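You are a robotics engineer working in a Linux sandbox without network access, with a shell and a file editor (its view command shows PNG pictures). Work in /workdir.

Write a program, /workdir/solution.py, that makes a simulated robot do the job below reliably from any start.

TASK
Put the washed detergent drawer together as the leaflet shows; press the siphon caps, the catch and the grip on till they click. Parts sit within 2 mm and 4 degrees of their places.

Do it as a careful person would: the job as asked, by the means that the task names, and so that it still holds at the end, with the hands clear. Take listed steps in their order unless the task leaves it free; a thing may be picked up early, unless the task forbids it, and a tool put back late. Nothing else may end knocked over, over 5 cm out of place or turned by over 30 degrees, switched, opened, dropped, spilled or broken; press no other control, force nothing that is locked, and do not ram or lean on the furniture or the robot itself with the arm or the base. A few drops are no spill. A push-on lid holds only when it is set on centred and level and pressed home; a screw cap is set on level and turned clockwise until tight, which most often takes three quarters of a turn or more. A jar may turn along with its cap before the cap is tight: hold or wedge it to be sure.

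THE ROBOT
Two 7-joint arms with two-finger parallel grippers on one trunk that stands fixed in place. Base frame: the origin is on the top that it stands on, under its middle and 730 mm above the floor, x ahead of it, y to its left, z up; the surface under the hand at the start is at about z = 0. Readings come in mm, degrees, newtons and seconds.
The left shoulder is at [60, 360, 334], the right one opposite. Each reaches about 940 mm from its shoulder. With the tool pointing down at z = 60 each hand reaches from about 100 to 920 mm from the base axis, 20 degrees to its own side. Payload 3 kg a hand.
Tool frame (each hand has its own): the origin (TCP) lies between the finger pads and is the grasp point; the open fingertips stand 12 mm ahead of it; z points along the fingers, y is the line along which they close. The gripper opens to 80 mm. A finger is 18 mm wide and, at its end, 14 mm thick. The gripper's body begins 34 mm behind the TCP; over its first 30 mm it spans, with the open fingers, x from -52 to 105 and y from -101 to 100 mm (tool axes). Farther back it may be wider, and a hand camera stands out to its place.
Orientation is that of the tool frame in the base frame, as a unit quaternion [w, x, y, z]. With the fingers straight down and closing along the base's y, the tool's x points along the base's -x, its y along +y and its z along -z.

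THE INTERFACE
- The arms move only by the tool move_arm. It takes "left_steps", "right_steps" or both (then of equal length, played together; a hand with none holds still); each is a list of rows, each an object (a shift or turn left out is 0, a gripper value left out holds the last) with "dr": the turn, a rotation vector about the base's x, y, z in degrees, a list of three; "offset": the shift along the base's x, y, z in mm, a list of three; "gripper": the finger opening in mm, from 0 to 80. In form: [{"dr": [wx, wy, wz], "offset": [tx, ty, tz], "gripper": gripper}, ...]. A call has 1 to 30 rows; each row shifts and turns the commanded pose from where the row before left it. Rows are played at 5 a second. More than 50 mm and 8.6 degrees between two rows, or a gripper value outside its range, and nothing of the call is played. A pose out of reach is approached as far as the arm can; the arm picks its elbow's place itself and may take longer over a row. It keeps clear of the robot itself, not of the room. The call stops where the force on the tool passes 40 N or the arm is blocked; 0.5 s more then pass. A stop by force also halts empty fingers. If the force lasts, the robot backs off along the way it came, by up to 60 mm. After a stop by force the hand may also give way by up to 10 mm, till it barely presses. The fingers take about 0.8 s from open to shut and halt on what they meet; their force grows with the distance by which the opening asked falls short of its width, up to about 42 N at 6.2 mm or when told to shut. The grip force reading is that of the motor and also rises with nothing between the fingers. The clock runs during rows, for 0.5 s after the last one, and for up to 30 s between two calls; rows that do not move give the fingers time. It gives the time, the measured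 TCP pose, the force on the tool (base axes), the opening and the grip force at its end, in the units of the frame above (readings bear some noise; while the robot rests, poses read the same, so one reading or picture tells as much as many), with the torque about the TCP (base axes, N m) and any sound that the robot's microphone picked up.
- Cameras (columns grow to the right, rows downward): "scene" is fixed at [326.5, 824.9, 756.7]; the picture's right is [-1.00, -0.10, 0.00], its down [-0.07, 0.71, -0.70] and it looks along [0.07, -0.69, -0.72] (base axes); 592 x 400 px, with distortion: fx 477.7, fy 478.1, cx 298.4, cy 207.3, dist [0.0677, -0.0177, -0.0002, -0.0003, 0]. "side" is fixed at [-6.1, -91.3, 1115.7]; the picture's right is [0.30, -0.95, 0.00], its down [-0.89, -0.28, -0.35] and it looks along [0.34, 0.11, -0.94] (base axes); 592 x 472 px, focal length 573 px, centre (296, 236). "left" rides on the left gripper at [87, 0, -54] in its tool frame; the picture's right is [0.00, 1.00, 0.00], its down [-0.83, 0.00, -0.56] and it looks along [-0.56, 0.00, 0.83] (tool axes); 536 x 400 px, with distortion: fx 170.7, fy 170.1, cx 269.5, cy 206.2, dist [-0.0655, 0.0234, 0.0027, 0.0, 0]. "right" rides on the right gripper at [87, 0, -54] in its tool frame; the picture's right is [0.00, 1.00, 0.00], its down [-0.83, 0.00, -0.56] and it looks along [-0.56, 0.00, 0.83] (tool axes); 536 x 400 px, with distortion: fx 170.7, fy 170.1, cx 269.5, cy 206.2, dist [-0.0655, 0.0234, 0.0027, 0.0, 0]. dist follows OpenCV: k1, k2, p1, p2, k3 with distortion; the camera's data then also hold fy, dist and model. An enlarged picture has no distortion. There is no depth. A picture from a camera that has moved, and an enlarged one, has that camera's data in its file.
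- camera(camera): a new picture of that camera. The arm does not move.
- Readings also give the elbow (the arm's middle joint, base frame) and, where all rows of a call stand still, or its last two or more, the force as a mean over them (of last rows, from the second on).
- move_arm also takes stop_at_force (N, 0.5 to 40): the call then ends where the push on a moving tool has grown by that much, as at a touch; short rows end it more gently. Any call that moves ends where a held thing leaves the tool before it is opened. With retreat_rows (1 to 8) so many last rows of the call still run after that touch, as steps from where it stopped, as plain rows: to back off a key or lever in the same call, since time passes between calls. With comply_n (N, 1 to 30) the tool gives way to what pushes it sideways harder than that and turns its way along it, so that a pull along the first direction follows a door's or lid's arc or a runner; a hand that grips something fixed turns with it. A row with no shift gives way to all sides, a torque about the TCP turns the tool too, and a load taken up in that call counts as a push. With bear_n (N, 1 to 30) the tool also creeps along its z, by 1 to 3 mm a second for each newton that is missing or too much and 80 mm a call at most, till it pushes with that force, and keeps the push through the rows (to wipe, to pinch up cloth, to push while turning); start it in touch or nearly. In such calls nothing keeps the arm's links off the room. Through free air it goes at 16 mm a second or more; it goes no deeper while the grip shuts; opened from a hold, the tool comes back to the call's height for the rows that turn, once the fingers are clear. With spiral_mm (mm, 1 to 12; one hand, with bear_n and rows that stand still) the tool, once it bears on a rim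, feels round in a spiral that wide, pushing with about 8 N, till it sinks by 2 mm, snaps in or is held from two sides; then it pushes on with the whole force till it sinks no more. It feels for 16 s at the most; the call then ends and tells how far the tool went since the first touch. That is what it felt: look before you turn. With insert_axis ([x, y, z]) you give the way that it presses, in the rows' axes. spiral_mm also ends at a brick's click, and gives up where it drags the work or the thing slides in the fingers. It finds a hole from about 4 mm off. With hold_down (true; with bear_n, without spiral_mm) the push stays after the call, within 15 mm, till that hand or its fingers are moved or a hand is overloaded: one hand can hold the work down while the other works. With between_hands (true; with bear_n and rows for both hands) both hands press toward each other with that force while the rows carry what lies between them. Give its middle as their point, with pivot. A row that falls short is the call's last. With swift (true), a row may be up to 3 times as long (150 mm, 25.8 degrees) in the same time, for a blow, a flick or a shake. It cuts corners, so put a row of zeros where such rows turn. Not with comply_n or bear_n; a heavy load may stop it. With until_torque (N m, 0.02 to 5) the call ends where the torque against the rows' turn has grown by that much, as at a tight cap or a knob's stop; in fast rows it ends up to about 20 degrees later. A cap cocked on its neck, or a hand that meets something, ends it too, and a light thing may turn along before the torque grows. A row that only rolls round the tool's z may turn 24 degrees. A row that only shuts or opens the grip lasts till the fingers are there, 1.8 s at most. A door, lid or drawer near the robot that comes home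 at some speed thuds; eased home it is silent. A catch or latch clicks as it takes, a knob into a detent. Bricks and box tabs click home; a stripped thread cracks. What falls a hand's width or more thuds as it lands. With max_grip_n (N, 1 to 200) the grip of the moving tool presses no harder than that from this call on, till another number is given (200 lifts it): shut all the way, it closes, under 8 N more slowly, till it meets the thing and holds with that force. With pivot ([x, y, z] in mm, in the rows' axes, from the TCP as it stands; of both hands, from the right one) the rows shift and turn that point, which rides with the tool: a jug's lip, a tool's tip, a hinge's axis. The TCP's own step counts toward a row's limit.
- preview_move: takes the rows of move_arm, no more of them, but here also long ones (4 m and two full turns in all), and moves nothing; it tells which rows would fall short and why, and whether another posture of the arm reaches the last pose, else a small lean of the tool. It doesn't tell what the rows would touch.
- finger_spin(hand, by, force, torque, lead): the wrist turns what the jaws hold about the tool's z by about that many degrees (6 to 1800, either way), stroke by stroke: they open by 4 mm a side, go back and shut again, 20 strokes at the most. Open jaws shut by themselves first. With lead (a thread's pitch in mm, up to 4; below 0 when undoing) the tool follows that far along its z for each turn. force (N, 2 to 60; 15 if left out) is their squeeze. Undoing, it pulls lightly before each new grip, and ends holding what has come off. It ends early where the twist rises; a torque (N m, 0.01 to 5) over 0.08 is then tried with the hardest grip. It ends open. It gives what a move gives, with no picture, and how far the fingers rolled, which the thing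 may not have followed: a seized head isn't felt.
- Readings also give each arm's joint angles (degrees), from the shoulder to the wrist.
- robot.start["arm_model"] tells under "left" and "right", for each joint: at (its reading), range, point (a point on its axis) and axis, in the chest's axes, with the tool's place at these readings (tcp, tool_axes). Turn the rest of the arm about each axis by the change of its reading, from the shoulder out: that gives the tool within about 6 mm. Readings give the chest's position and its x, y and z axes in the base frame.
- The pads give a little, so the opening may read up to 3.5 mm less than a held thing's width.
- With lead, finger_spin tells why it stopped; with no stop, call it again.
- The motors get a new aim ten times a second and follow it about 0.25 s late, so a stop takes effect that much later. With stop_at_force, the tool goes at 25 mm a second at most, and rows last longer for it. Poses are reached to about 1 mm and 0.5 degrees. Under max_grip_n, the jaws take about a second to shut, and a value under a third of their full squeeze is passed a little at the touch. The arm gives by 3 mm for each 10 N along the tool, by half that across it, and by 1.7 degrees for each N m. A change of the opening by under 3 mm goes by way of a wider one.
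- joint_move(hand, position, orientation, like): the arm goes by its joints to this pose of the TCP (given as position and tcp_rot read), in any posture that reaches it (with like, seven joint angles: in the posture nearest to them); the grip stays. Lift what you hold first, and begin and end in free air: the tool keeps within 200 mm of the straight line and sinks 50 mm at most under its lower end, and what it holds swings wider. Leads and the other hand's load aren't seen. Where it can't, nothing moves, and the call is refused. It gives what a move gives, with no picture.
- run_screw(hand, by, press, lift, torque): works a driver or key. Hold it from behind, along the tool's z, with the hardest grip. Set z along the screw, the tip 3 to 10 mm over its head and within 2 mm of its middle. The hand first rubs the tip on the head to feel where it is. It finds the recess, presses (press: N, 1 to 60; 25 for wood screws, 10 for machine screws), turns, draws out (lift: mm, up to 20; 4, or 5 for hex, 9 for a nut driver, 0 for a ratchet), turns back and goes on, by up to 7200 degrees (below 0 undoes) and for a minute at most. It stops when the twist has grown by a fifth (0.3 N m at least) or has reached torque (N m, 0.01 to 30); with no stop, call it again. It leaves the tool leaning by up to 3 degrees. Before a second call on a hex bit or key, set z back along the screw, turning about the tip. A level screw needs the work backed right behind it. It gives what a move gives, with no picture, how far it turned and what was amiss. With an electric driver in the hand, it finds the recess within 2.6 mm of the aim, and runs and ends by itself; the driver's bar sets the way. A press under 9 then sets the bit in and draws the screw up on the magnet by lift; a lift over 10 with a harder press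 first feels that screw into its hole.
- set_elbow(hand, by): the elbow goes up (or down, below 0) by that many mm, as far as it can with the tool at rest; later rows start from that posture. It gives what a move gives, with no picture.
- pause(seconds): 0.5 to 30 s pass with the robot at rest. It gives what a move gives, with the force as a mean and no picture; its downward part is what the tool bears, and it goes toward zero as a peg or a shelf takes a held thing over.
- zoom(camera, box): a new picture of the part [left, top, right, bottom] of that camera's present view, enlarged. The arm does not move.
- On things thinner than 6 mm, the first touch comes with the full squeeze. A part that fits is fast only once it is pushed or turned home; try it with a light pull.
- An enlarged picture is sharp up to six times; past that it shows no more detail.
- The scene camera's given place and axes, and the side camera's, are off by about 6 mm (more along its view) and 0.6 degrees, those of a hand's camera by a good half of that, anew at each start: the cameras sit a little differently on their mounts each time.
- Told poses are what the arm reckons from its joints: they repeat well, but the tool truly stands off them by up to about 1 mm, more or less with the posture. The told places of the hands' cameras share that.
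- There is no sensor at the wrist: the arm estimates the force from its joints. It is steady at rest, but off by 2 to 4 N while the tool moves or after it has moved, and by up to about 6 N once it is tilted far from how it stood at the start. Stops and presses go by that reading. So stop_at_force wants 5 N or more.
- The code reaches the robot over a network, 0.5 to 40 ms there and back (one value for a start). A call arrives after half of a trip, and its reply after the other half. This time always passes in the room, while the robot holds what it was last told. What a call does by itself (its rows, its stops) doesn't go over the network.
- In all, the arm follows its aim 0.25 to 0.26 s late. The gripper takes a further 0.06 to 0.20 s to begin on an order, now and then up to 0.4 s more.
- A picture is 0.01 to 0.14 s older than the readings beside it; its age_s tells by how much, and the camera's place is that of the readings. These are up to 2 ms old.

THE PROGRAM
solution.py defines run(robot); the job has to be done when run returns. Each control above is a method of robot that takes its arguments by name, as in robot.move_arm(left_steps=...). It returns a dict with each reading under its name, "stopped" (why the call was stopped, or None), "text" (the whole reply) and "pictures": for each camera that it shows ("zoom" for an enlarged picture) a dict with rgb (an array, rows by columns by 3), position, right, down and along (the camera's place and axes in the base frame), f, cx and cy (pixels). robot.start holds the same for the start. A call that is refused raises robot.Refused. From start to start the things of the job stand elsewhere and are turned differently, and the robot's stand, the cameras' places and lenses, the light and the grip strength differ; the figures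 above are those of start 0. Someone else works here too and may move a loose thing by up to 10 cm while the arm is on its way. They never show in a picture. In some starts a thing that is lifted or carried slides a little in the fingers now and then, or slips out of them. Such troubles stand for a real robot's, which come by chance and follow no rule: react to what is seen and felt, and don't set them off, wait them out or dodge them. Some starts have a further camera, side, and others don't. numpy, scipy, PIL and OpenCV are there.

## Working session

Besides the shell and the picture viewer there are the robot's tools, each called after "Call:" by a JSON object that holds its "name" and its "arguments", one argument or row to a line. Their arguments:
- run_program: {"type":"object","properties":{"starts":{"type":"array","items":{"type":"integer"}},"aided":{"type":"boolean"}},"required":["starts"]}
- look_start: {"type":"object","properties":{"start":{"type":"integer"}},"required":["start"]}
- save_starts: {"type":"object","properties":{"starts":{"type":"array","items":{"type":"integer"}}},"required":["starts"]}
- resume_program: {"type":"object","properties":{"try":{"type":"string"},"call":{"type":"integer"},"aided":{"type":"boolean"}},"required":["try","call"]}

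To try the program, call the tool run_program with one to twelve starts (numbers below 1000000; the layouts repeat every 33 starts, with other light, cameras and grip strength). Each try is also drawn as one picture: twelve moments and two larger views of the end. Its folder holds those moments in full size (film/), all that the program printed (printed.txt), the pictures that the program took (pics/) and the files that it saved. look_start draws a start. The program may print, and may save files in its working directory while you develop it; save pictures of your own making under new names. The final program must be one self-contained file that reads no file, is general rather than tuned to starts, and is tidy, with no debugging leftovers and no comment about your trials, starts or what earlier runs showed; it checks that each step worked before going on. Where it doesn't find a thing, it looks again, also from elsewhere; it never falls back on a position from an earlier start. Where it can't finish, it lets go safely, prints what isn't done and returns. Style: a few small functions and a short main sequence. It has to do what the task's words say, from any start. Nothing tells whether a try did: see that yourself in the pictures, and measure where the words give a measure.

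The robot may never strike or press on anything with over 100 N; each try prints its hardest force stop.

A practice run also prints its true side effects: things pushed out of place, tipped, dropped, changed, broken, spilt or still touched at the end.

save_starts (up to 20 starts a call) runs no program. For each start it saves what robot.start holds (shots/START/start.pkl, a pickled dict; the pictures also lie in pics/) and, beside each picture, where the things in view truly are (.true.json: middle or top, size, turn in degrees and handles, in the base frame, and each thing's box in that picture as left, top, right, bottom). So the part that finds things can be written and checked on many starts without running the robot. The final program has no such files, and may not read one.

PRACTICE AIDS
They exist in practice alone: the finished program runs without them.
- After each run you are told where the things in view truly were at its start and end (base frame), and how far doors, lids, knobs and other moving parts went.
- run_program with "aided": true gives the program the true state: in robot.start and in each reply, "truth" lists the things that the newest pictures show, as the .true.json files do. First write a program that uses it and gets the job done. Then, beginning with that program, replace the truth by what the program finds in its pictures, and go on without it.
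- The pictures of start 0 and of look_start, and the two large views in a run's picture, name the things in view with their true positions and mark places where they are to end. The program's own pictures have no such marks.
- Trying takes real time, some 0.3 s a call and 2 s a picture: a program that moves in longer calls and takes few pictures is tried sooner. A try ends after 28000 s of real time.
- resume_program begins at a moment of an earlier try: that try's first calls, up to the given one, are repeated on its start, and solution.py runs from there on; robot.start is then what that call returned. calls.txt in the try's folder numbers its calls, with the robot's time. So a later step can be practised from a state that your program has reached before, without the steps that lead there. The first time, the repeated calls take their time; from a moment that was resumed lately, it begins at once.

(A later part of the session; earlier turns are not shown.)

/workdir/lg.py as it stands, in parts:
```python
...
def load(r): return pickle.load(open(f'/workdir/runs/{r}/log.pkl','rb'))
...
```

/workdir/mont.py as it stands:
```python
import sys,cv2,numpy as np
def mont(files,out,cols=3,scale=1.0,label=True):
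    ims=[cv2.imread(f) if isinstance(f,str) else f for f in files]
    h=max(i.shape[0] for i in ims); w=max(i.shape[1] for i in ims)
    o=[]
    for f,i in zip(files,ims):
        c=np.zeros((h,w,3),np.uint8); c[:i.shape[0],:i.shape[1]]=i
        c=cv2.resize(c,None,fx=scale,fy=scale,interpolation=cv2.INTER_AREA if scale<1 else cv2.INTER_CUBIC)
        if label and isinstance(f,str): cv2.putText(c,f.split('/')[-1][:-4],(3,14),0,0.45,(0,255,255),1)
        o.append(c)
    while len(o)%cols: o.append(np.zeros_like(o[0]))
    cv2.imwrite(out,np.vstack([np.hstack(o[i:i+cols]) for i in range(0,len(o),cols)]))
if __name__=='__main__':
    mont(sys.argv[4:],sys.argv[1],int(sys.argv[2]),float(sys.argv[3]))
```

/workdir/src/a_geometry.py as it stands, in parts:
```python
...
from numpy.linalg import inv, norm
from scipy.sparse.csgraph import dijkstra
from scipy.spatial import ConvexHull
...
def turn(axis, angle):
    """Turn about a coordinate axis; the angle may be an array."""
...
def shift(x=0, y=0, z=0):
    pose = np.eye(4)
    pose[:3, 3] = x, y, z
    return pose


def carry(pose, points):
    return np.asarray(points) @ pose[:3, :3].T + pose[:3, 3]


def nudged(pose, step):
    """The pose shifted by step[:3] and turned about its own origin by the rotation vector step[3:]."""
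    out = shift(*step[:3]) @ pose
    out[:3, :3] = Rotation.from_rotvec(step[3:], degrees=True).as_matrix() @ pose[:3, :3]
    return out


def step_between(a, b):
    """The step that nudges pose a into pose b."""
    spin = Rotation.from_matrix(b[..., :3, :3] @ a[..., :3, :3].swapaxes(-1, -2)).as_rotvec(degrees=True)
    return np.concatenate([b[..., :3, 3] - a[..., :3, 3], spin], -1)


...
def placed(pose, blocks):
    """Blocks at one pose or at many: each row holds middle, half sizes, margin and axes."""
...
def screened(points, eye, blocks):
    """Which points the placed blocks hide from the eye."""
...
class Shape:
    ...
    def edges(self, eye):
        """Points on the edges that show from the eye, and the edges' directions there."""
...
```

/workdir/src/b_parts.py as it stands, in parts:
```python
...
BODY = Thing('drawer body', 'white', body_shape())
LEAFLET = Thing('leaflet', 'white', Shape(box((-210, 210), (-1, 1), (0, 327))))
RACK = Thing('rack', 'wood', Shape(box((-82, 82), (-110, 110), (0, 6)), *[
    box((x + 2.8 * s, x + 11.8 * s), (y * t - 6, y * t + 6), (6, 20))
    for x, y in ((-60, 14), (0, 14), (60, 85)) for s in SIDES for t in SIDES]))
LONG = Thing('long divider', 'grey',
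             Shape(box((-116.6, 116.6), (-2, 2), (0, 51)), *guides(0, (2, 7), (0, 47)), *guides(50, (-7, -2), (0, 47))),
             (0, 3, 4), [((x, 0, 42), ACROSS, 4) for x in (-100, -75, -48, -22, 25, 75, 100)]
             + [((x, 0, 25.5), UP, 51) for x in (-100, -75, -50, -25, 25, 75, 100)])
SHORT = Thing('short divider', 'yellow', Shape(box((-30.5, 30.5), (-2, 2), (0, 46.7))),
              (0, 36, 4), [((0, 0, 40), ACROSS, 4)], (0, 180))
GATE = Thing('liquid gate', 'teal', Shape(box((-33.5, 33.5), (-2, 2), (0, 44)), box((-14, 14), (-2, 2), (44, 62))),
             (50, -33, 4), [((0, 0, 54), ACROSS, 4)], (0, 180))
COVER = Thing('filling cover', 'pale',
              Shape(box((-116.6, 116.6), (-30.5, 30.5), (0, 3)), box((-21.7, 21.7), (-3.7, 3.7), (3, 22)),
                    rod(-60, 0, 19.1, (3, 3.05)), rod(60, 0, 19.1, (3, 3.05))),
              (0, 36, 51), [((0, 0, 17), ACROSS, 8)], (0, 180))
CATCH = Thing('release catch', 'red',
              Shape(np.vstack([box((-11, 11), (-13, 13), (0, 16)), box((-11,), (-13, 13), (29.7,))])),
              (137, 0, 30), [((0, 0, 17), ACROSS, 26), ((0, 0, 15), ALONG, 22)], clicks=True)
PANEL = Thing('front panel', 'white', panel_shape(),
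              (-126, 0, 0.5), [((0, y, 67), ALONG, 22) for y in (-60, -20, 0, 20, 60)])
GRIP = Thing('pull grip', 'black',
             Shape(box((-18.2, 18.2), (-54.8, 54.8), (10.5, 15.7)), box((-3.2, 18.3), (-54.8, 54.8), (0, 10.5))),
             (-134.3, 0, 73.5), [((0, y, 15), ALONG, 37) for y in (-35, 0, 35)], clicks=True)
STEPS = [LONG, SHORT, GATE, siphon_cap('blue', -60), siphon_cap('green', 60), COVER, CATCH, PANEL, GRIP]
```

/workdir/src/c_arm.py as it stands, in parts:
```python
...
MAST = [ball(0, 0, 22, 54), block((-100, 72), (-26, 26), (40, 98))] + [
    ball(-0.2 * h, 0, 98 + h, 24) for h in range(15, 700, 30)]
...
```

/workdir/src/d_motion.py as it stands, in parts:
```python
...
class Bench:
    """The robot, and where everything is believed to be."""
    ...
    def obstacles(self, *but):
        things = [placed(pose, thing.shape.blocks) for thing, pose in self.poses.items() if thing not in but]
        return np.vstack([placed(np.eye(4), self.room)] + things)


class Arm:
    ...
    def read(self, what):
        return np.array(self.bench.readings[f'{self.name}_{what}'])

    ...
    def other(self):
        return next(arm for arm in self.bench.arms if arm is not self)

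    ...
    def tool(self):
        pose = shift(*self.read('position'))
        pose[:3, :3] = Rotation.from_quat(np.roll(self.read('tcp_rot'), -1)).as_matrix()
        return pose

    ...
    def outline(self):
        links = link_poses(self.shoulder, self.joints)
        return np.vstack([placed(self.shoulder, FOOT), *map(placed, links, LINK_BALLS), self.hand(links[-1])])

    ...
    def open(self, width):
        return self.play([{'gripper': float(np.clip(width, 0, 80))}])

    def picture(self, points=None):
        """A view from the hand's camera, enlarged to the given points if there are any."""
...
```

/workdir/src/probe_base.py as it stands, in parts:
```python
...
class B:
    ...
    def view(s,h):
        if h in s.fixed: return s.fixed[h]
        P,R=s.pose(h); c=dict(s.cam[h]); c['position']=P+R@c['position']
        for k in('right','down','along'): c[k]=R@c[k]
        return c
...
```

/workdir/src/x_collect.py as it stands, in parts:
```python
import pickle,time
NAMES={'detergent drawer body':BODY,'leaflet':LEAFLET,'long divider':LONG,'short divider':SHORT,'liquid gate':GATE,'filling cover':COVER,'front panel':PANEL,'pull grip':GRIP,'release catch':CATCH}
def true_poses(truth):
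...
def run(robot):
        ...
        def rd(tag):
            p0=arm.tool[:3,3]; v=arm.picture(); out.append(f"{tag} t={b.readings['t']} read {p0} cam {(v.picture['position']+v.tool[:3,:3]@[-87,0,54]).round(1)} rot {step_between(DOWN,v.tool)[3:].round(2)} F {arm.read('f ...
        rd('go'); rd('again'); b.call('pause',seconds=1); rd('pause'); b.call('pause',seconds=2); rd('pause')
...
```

View /workdir/pics/m.png

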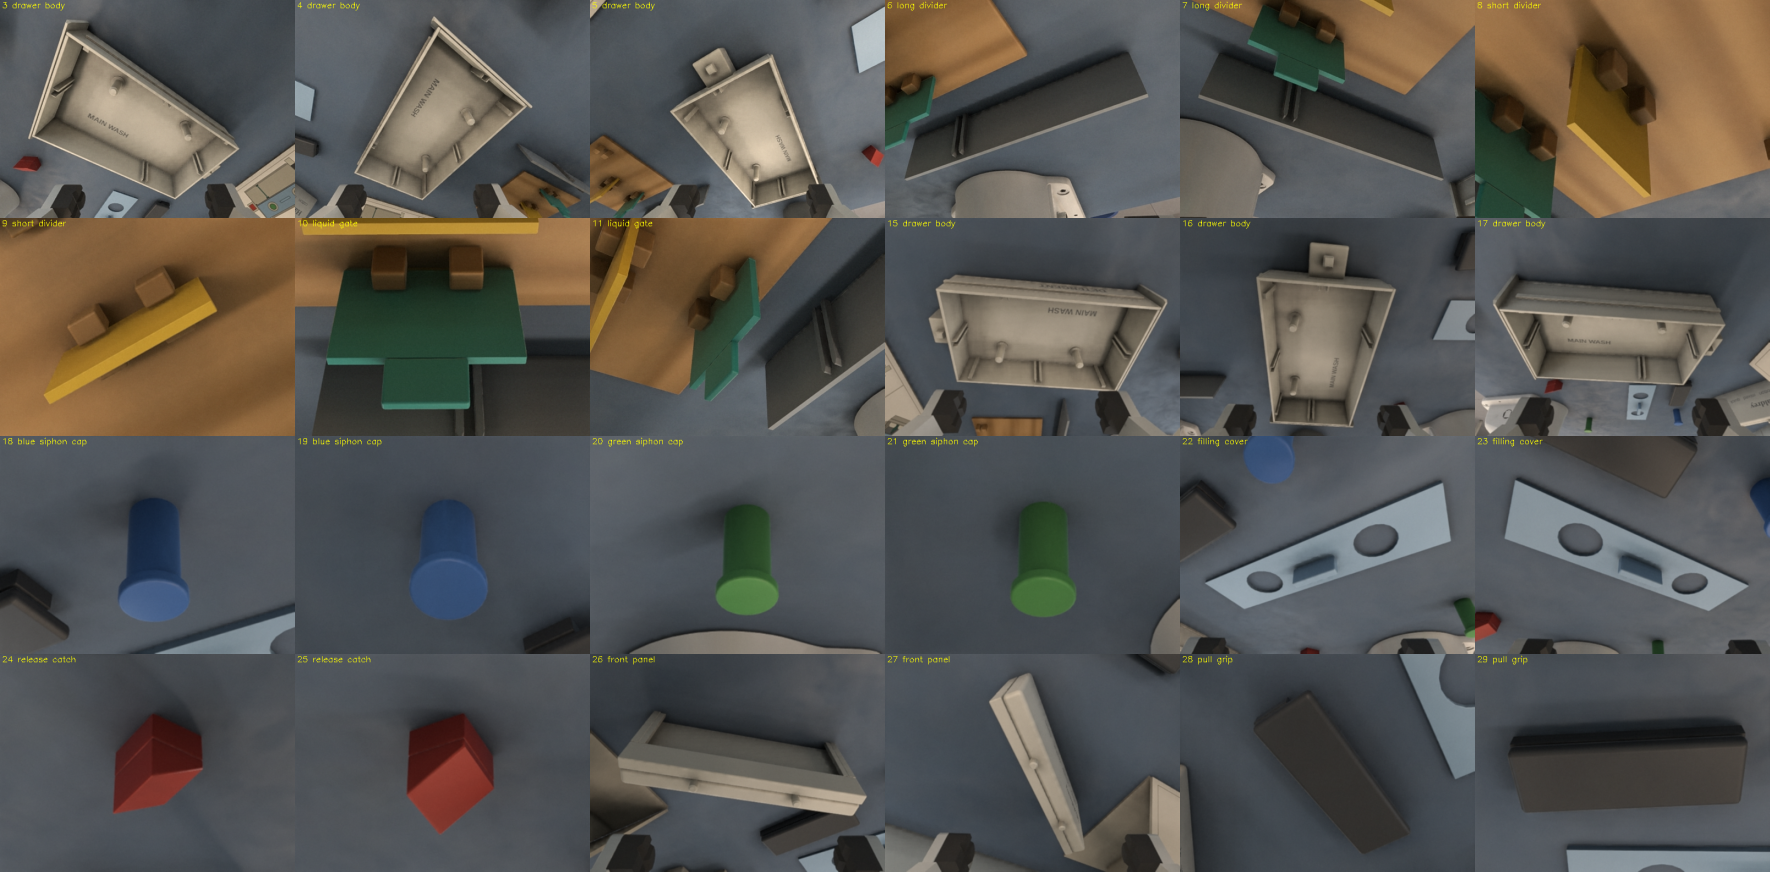

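View /workdir/pics/m2.png

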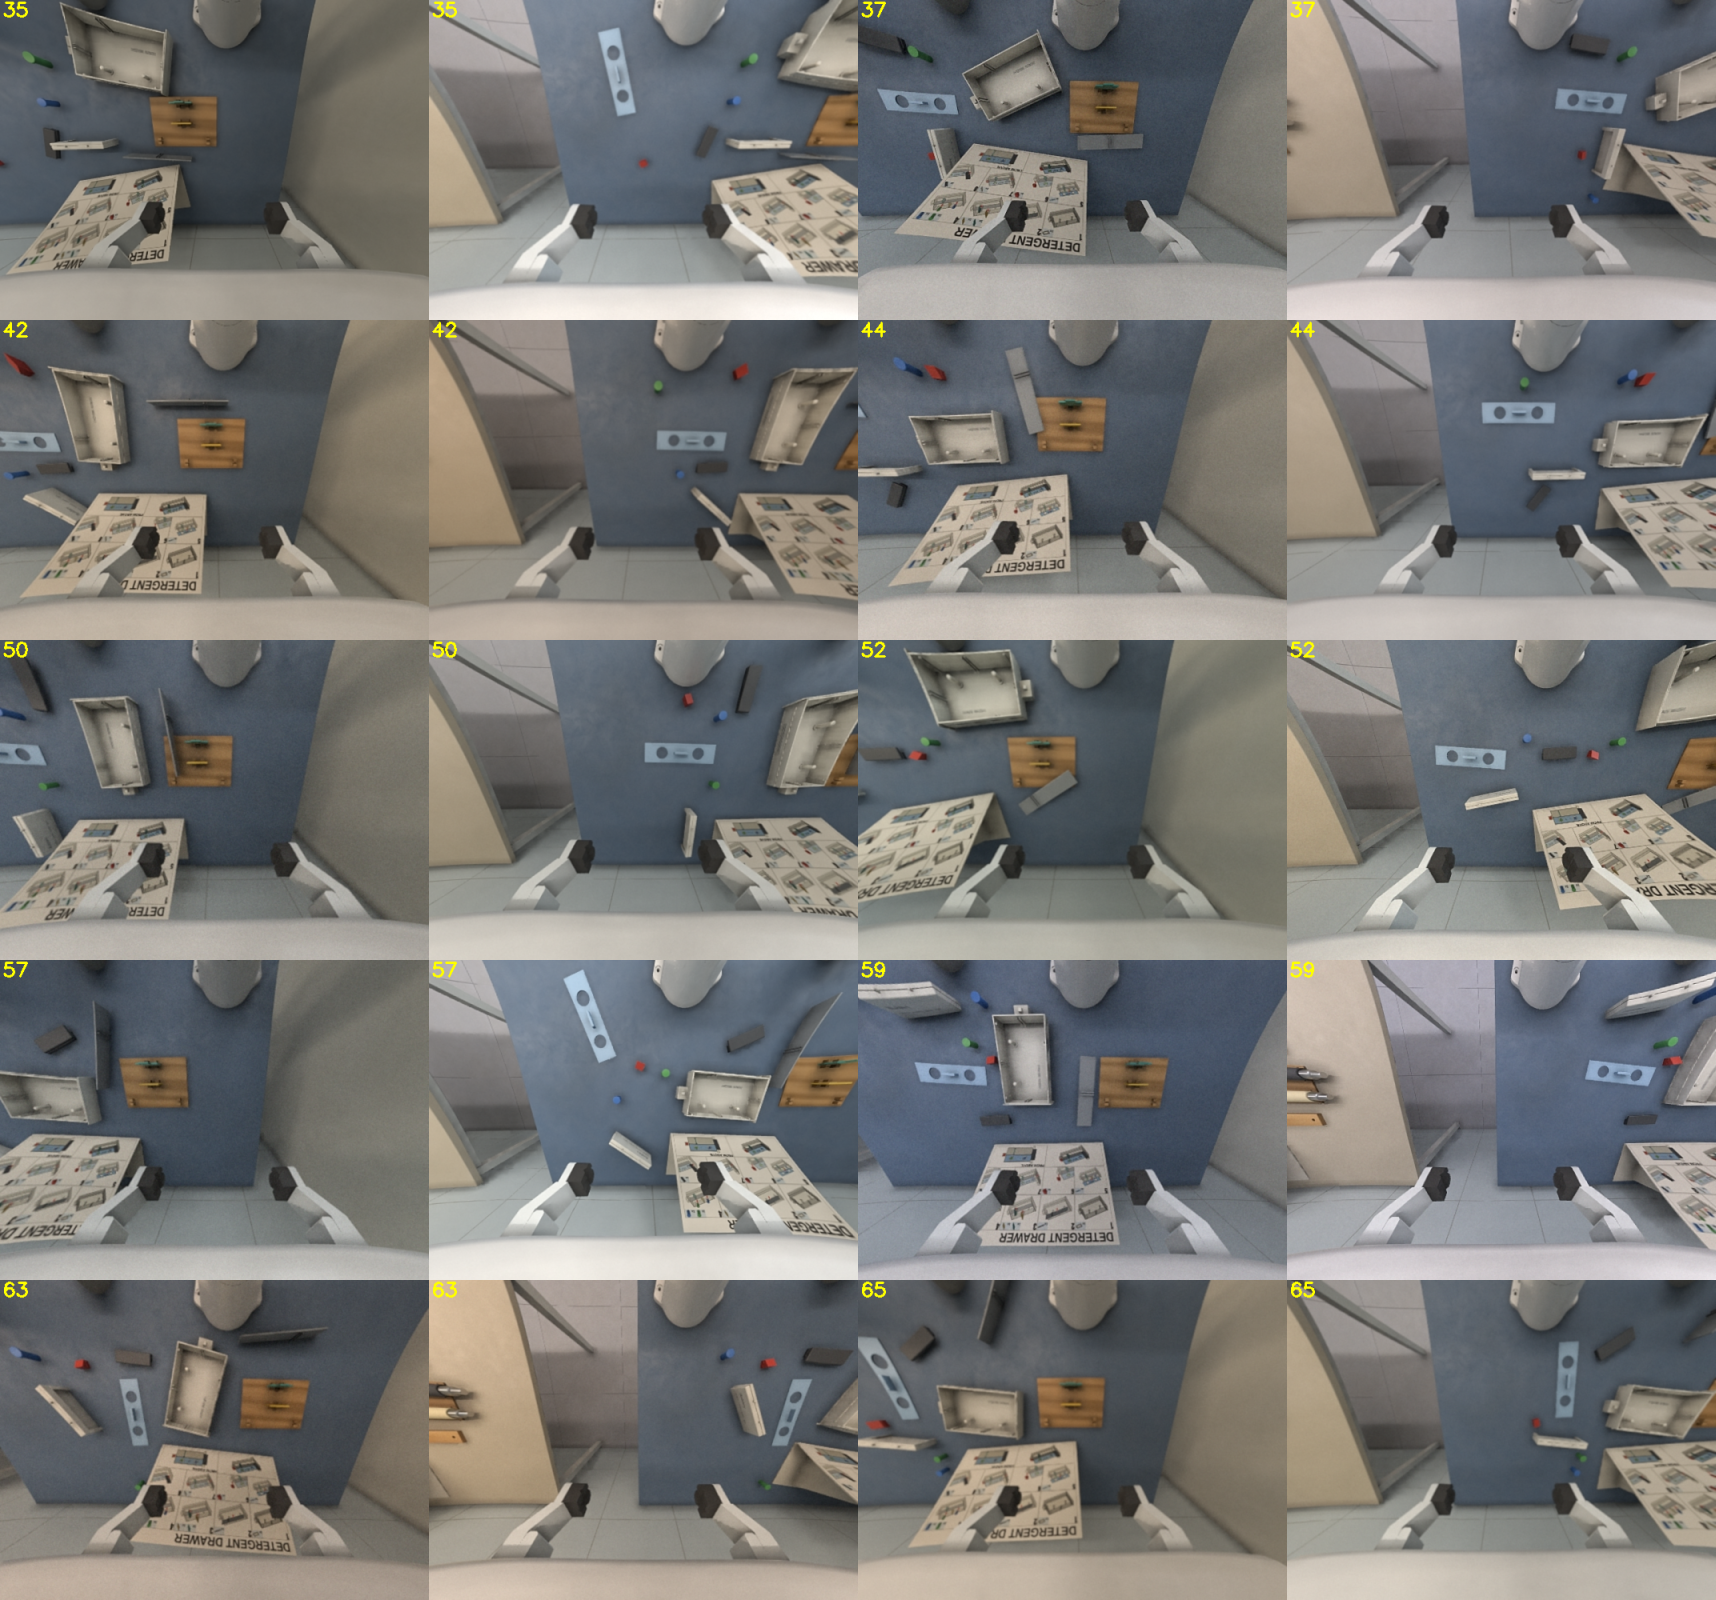

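```bash
cd /workdir && cat > src/e_vision.py <<'EOF'
# ---------------------------------------------------------------- seeing

def camera_pose(picture):
    pose = shift(*picture['position'])
    pose[:3, :3] = Rotation.from_matrix(np.column_stack([picture[k] for k in ('right', 'down', 'along')])).as_matrix()
    return pose


def lens_of(picture):
    return np.array([[picture['f'], 0, picture['cx'] - 0.5],
                     [0, picture.get('fy', picture['f']), picture['cy'] - 0.5], [0, 0, 1]])


class View:
    """A picture from a hand's camera."""

    def __init__(self, arm, picture):
        self.arm, self.lens = arm, lens_of(picture)
        self.tool = camera_pose(picture) @ inv(arm.told_mount)
        self.robot = np.vstack([arm.outline(), arm.other.outline(), placed(np.eye(4), MAST)])
        self.rgb = picture['rgb']
        if 'dist' in picture:
            self.rgb = cv2.undistort(self.rgb, self.lens, np.array(picture['dist'], float))
        self.tones = np.log(cv2.GaussianBlur(self.rgb.astype(np.float32), (0, 0), 0.7) + 12)
        self.size = np.array(self.rgb.shape[1::-1])

    @property
    def camera(self):
        return self.tool @ self.arm.mount

    def pixels(self, points):
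        rays = carry(self.lens @ inv(self.camera)[:3], points)
        return rays[..., :2] / rays[..., 2:].clip(1, None)

    def sample(self, image, points):
        pixels = self.pixels(points).astype(np.float32)
        return cv2.remap(image, pixels, None, cv2.INTER_LINEAR, borderMode=cv2.BORDER_REPLICATE)

    def shows(self, points, screens):
        inside = (abs(self.pixels(points) - self.size / 2) < self.size / 2 - 4).all(1)
        inside[inside] = ~screened(points[inside], self.camera[:3, 3], np.vstack([self.robot, screens]))
        return inside


STRIDES = np.arange(-24, 25)


def edge_evidence(thing, pose, view, screens, reach):
    eye = view.camera[:3, 3]
    points, ways = thing.shape.edges(carry(inv(pose), eye))
    points, ways = carry(pose, points), ways @ pose[:3, :3].T
    shown = view.shows(points, screens)
    if not shown.any():
        return np.zeros((0, 6)), np.zeros((0, len(STRIDES)))
    points, ways = points[shown], ways[shown]
    across = np.cross(ways, points - eye)
    across /= norm(across, axis=1, keepdims=True)
    stride = np.maximum(reach / STRIDES[-1], 0.4 * (points - eye) @ view.camera[:3, Z] / view.lens[0, 0])[:, None]
    lines = points[:, None] + (across * stride)[:, None] * STRIDES[:, None]
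    tones = np.mean([view.sample(view.tones, lines + (k * ways * stride)[:, None]) for k in (-6, -3, 0, 3, 6)], 0)
    slope = (gaussian_filter1d(tones, 1, axis=1, order=1, mode='nearest') ** 2).sum(2)
    peaks = (slope == maximum_filter1d(slope, 3)) * slope / (slope + G0 ** 2)
    return np.hstack([across, np.radians(np.cross(points - pose[:3, 3], across))]) / stride, peaks


G0 = 0.02


def fit(thing, pose, views, screens, leeway, reaches=(16, 6, 2.5, 1.5)):
    guess, random, prior = pose, np.random.default_rng(0), np.diag(1 / np.square(leeway))
    for reach in reaches:
        effect, peaks = map(np.vstack, zip(*[edge_evidence(thing, pose, view, screens, reach) for view in views]))
        if len(peaks) < 20:
            return guess, 0
        spread = gaussian_filter1d(peaks, 2, axis=1) * 5
        spread[:, [0, -1]] = 0
        drift, step = step_between(guess, pose), np.zeros(6)
        scatter = inv(effect.T @ effect / len(effect) / 6 ** 2 + prior)
        for _ in range(8):
            steps = random.multivariate_normal(step, scatter, 400)
            places = (effect @ steps.T + len(STRIDES) / 2).astype(int).clip(0, len(STRIDES) - 1)
            merit = np.take_along_axis(spread, places, 1).mean(0) - 0.004 * ((steps + drift) @ prior * (steps + drift)).sum(1)
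            best = steps[merit.argsort()[-30:]]
            step, scatter = best.mean(0), np.cov(best.T) * 1.2
        step = best[-1]
        for width in (2, 2, 1.5, 1.5, 1.5):
            near = peaks * np.exp(-0.5 * ((STRIDES - (effect @ step)[:, None]) / width) ** 2)
            step = np.linalg.solve(effect.T @ (effect * near.sum(1)[:, None]) + 20 * prior,
                                   effect.T @ near @ STRIDES - 20 * prior @ drift)
        pose = nudged(pose, step)
    return pose, near.max(1).mean()


EOF
python3 - <<'EOF'
import re
p='/workdir/src/a_geometry.py'; s=open(p).read()
s=s.replace("from scipy.sparse.csgraph","from scipy.ndimage import gaussian_filter1d, maximum_filter1d\nfrom scipy.sparse.csgraph"); open(p,'w').write(s)
EOF
cat > ds.py <<'EOF'
"""offline access to the collected pictures through the program's own classes"""
import glob,pickle,time,sys,os
os.environ['OPENBLAS_NUM_THREADS']='1'
import numpy as np
np.set_printoptions(suppress=True,precision=2,linewidth=170)
for f in sorted(glob.glob('/workdir/src/[a-f]_*.py')): exec(compile(open(f).read(),f,'exec'))
from mont import mont
NAMES={'detergent drawer body':BODY,'leaflet':LEAFLET,'long divider':LONG,'short divider':SHORT,'liquid gate':GATE,'filling cover':COVER,'front panel':PANEL,'pull grip':GRIP,'release catch':CATCH}
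ALL=[LEAFLET,BODY,RACK]+STEPS; BY={t.name:t for t in ALL}
def true_poses(truth):
    out={}; caps=[STEPS[3],STEPS[4]]
    for t in truth:
        th=NAMES.get(t['name']) or caps.pop(0)
        tilt=-35.9 if th is LEAFLET else (90 if t['tilt']>45 else 0)
        out[th]=shift(*t['centre'])@turn(Z,t['yaw'])@turn(X,tilt)@shift(*-th.shape.middle)
    if SHORT in out: out[RACK]=shift(*out[SHORT][:2,3])
    return out
class R: pass
def dataset(n,run='008'):
    L,S=pickle.load(open(f'/workdir/runs/{run}_start{n}/log.pkl','rb')); r=R(); r.start=S; b=Bench(r); V=[]
    for l in L:
        b.readings.update(l['state']); v=View(b.arms[l['cam']=='right'],l); v.tag=l['tag']; V.append(v)
    return b,V,true_poses(S['truth'])
RUNS=[35,37,42,44,50,52,57,59,63,65]
def draw(v,items,sc=1,screens=None,text=''):
    im=cv2.resize(v.rgb[:,:,::-1],None,fx=sc,fy=sc,interpolation=cv2.INTER_CUBIC if sc>1 else cv2.INTER_AREA)
    for th,pose in items:
        p=carry(pose,th.shape.edges(carry(inv(pose),v.camera[:3,3]))[0]); p=p[v.shows(p,np.zeros((0,16)) if screens is None else screens)]
        for q in v.pixels(p): cv2.circle(im,tuple((((q+.5)*sc-.5)*16).round().astype(int)),8,(0,255,255) if th is CATCH else (0,0,255),-1,cv2.LINE_AA,4)
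    cv2.putText(im,text,(3,14),0,0.5,(0,255,255),1)
    return im
EOF
cat > t_fit.py <<'EOF'
from ds import *
from scipy.optimize import least_squares
out={}
for n in RUNS:
    b,V,T=dataset(n); b.poses=dict(T); t=time.time()
    for arm in b.arms:
        vs=[v for v in V if v.tag==BODY.name and v.arm is arm]
        F=[fit(BODY,T[BODY],[v],b.obstacles(BODY),[6,6,5,.6,.6,3]) for v in vs]
        seen=[carry(inv(v.camera)@p,BODY.shape.bounds) for v,(p,q) in zip(vs,F)]
        yaw=np.degrees(np.arctan2(T[BODY][1,0],T[BODY][0,0]))
        def res(x):
            m=arm.told_mount@nudged(np.eye(4),x[:6]); P=shift(*x[6:8])@turn(Z,x[8])
            return np.concatenate([(carry(v.tool@m,s)-carry(P,BODY.shape.bounds)).ravel() for v,s in zip(vs,seen)]+[x[:6]/[4,4,4,.5,.5,.5]])
        r=least_squares(res,np.r_[np.zeros(6),T[BODY][:2,3],yaw]); arm.mount=arm.told_mount@nudged(np.eye(4),r.x[:6])
        print(n,arm.name,np.array([q for p,q in F]),r.x,'rms %.2f max %.2f'%(r.fun[:-6].std(),abs(r.fun[:-6]).max()),'%.1f'%(time.time()-t))
    out[n]=[a.mount for a in b.arms]
pickle.dump(out,open('mounts.pkl','wb'))
EOF
python3 t_fit.py
```

```text
35 left [0.67 0.65 0.56] [   1.75    1.37   -3.38   -0.03   -0.2     0.06  167.02   69.06 -100.69] rms 0.33 max 0.80 1.3
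35 right [0.56 0.63 0.61] [  -4.      1.26    3.01   -0.24    0.02    0.18  167.05   68.67 -100.68] rms 0.30 max 0.79 2.5
37 left [0.71 0.68 0.71] [ -1.25   1.68  -6.48   0.1   -0.19   0.32 223.69 150.83 -68.02] rms 0.33 max 1.00 1.0
37 right [0.64 0.61 0.61] [  2.27  -0.13  -1.91   0.2    0.25   0.07 223.76 149.2  -67.33] rms 0.28 max 0.83 2.0
42 left [0.62 0.68 0.6 ] [  4.5   -1.61  -2.36   0.19   0.25  -0.03 278.2  -27.16  -4.3 ] rms 0.26 max 0.81 1.0
42 right [0.59 0.54 0.58] [ -0.64  -1.5   -2.49   0.3   -0.09  -0.39 277.7  -25.59  -4.35] rms 0.24 max 0.62 2.1
44 left [0.64 0.63 0.63] [  2.23   2.45   0.54  -0.18   0.1   -0.03 341.13 -18.74 -88.55] rms 0.27 max 0.67 1.1
44 right [0.62 0.66 0.63] [ -3.17  -0.32  -3.66   0.35  -0.18  -0.1  341.06 -17.46 -87.98] rms 0.29 max 0.55 2.4
50 left [0.65 0.62 0.62] [ -1.96   2.7    3.43   0.11   0.25   0.26 300.85  24.98   2.43] rms 0.19 max 0.40 1.6
50 right [0.68 0.64 0.7 ] [ -1.2    4.34   0.59  -0.    -0.25  -0.11 300.79  25.02   3.16] rms 0.24 max 0.71 3.1
52 left [0.61 0.66 0.65] [ -1.2    0.34  -0.02   0.18  -0.21   0.1  153.53  58.89  94.05] rms 0.27 max 0.65 1.6
52 right [0.74 0.73 0.7 ] [ -3.67   1.13   4.87   0.39  -0.22   0.03 153.75  59.27  94.06] rms 0.32 max 1.04 3.2
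57 left [0.69 0.64 0.62] [  -0.88   -0.58    2.83    0.03   -0.04    0.01  389.97 -220.91  -94.51] rms 0.24 max 0.67 1.5
57 right [0.65 0.65 0.72] [  -1.13    2.94    1.18    0.21    0.15    0.33  390.9  -218.67  -94.15] rms 0.12 max 0.33 3.0
59 left [0.67 0.63 0.74] [  0.29  -1.56   4.65   0.18  -0.22   0.11 284.58 183.15 179.6 ] rms 0.18 max 0.33 1.2
59 right [0.7  0.72 0.71] [  0.47  -0.83   1.4    0.04   0.28   0.17 285.07 184.78 179.16] rms 0.15 max 0.32 2.4
63 left [0.55 0.58 0.57] [ -1.22  -1.45  -2.55  -0.11  -0.38  -0.35 311.69 261.86 165.89] rms 0.17 max 0.39 1.2
63 right [0.61 0.67 0.65] [  2.05   2.16   1.83   0.06  -0.15  -0.19 310.61 262.41 165.18] rms 0.18 max 0.50 2.8
65 left [0.55 0.48 0.55] [  3.1   -2.2   -6.07   0.03   0.14  -0.05 368.62  32.44 -96.4 ] rms 0.32 max 1.00 1.3
65 right [0.57 0.52 0.58] [ -1.32  -0.28  -5.76  -0.05   0.15   0.17 369.89  31.85 -96.44] rms 0.29 max 0.91 2.6
```

```bash
cd /workdir && cat > t_fit2.py <<'EOF'
from ds import *
M=pickle.load(open('mounts.pkl','rb')); out={}; ims=[]
for n in RUNS:
    b,V,T=dataset(n); b.poses=dict(T); t=time.time(); P={}
    for a,m in zip(b.arms,M[n]): a.mount=m
    line=f'{n} '
    for th in ALL:
        vs=[v for v in V if v.tag==th.name][:3] or [v for v in V if v.tag=='survey']
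        lee=[6,6,3,6,2,4] if th is LONG else [8,8,4,2,.1,4] if th is LEAFLET else [6,6,.7,.2,.2,4]
        flips=[np.eye(4)]+([turn(Z,180)] if th in(LONG,PANEL,GRIP,CATCH) else [])+([turn(X,180),turn(Y,180)] if th is LONG else [])
        F=[fit(th,T[th]@shift(*th.shape.middle)@f@shift(*-th.shape.middle),vs,b.obstacles(th),lee) for f in flips]
        p,q=max(F,key=lambda f:f[1]); P[th.name]=p
        d=carry(p,th.shape.middle)-carry(T[th],th.shape.middle)
        line+=f"| {th.name.split()[-1][:4]} "+'/'.join('%.2f'%f[1] for f in F)+' d%.1f '%norm(d)
        if th is LONG: ims+=[draw(v,[(th,p)],1,b.obstacles(th),str(n)) for v in vs]
    print(line,'%.0fs'%(time.time()-t)); out[n]=P
pickle.dump(out,open('poses.pkl','wb')); mont(ims,'pics/m.png',4,0.85)
EOF
python3 t_fit2.py
```

```text
35 | leaf 0.43 d9.2 | body 0.60 d1.5 | rack 0.60 d2.4 | divi 0.74/0.57/0.57/0.64 d1.9 | divi 0.46 d1.5 | gate 0.51 d0.8 | cap 0.39 d0.5 | cap 0.35 d0.9 | cove 0.60 d1.4 | catc 0.55/0.28 d1.6 | pane 0.42/0.22 d0.6 | grip 0.54/0.56 d1.8  6s
37 | leaf 0.42 d7.9 | body 0.67 d1.6 | rack 0.55 d2.9 | divi 0.69/0.49/0.49/0.65 d1.6 | divi 0.53 d1.8 | gate 0.43 d1.9 | cap 0.55 d0.9 | cap 0.52 d0.3 | cove 0.68 d0.8 | catc 0.57/0.27 d0.9 | pane 0.42/0.25 d1.4 | grip 0.52/0.56 d1.4  6s
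42 | leaf 0.48 d7.0 | body 0.63 d1.4 | rack 0.56 d1.6 | divi 0.76/0.61/0.59/0.59 d1.0 | divi 0.49 d1.0 | gate 0.49 d1.0 | cap 0.50 d1.1 | cap 0.46 d0.9 | cove 0.63 d1.6 | catc 0.42/0.21 d0.8 | pane 0.45/0.24 d0.3 | grip 0.47/0.44 d1.2  5s
44 | leaf 0.44 d2.0 | body 0.62 d1.3 | rack 0.55 d1.8 | divi 0.59/0.59/0.73/0.58 d0.4 | divi 0.46 d1.1 | gate 0.43 d0.9 | cap 0.54 d0.9 | cap 0.45 d1.2 | cove 0.66 d1.1 | catc 0.53/0.27 d1.0 | pane 0.49/0.21 d0.6 | grip 0.56/0.55 d1.9  5s
50 | leaf 0.48 d6.0 | body 0.60 d0.7 | rack 0.56 d3.0 | divi 0.64/0.50/0.50/0.61 d1.0 | divi 0.57 d0.5 | gate 0.40 d0.9 | cap 0.56 d0.5 | cap 0.53 d0.9 | cove 0.66 d0.6 | catc 0.48/0.25 d0.6 | pane 0.49/0.30 d0.4 | grip 0.53/0.55 d2.3  5s
52 | leaf 0.43 d5.4 | body 0.63 d1.2 | rack 0.59 d1.0 | divi 0.40/0.41/0.61/0.40 d0.7 | divi 0.51 d0.4 | gate 0.42 d1.0 | cap 0.55 d1.0 | cap 0.50 d0.7 | cove 0.74 d1.6 | catc 0.53/0.33 d0.5 | pane 0.46/0.33 d1.2 | grip 0.66/0.63 d2.0  5s
57 | leaf 0.52 d3.0 | body 0.61 d1.8 | rack 0.64 d2.3 | divi 0.76/0.60/0.61/0.73 d1.5 | divi 0.54 d0.6 | gate 0.44 d1.5 | cap 0.44 d1.1 | cap 0.43 d1.3 | cove 0.48 d1.1 | catc 0.47/0.29 d1.2 | pane 0.51/0.32 d1.4 | grip 0.56/0.53 d2.7  5s
59 | leaf 0.49 d8.5 | body 0.66 d1.2 | rack 0.48 d2.0 | divi 0.63/0.53/0.54/0.60 d0.8 | divi 0.47 d1.4 | gate 0.51 d0.8 | cap 0.51 d0.5 | cap 0.35 d0.7 | cove 0.72 d1.0 | catc 0.52/0.38 d1.4 | pane 0.49/0.23 d0.5 | grip 0.56/0.53 d2.0  5s
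63 | leaf 0.36 d2.2 | body 0.56 d1.1 | rack 0.53 d1.7 | divi 0.68/0.58/0.57/0.57 d0.7 | divi 0.48 d1.9 | gate 0.38 d1.7 | cap 0.53 d0.9 | cap 0.30 d2.3 | cove 0.64 d1.6 | catc 0.40/0.20 d0.7 | pane 0.45/0.25 d1.4 | grip 0.57/0.57 d2.0  4s
65 | leaf 0.47 d2.9 | body 0.52 d1.4 | rack 0.54 d2.4 | divi 0.67/0.53/0.53/0.57 d1.3 | divi 0.50 d1.4 | gate 0.40 d0.9 | cap 0.48 d1.1 | cap 0.49 d1.1 | cove 0.58 d1.7 | catc 0.43/0.22 d1.3 | pane 0.47/0.24 d0.7 | grip 0.42/0.46 d1.6  5s
```

View /workdir/pics/m.png

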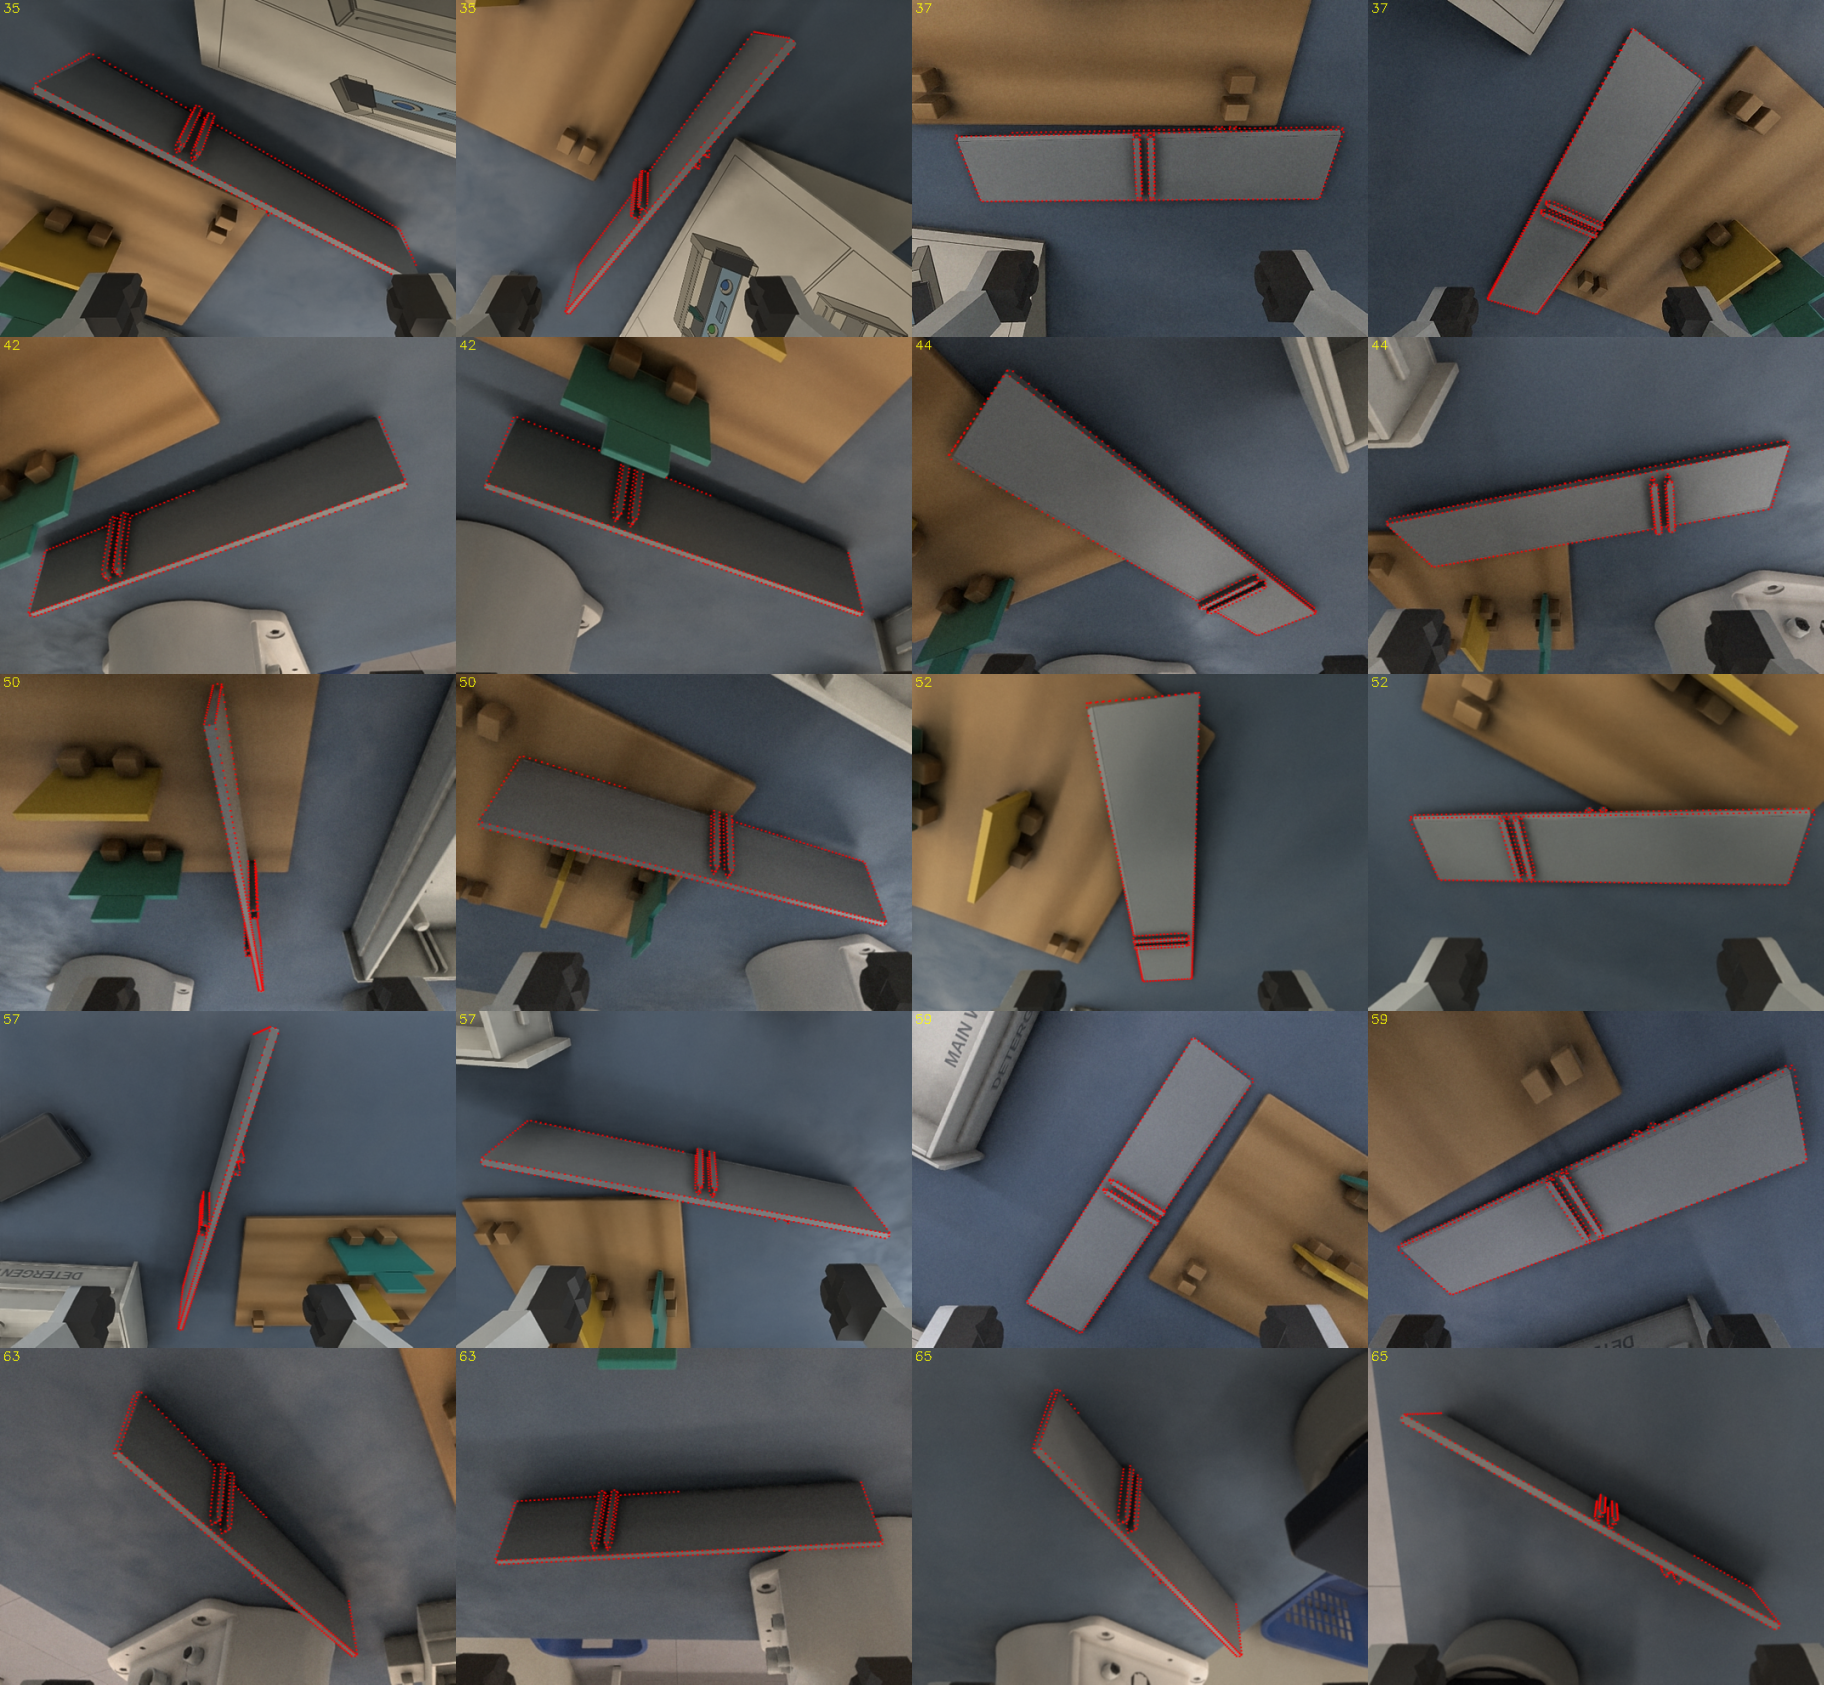

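```bash
cd /workdir && cat > t_fit3.py <<'EOF'
from ds import *
M=pickle.load(open('mounts.pkl','rb')); ims=[]; th=BY[sys.argv[1]]
for n in RUNS[:6]:
    b,V,T=dataset(n); b.poses=dict(T)
    for a,m in zip(b.arms,M[n]): a.mount=m
    vs=[v for v in V if v.tag==th.name][:3]; sc=b.obstacles(th)[1:]
    p,q=fit(th,T[th],vs,sc,[6,6,.7,.2,.2,4]); print(n,step_between(np.eye(4),inv(T[th])@p),q)
    for v in vs: v.rgb=(v.rgb*2.).clip(0,255).astype(np.uint8)
    ims+=[draw(v,[(th,p)],1,sc,str(n)) for v in vs]
mont(ims,'pics/m.png',4,0.85)
EOF
python3 t_fit3.py 'pull grip'
```

```text
35 [-0.01 -0.78 -1.55  0.01  0.02 -0.02] 0.5426657418016435
37 [-0.11  0.44 -1.3  -0.18  0.    0.07] 0.5177639550282203
42 [ 0.62  0.55 -0.93  0.01 -0.25  0.63] 0.4429605183071344
44 [ 0.55  0.45 -1.67  0.13  0.1   0.57] 0.5599012705037006
50 [-0.04 -0.92 -1.94  0.02  0.17  0.22] 0.5183890803944635
52 [-0.63 -0.63 -1.86 -0.03 -0.   -0.4 ] 0.6014318833922844
```

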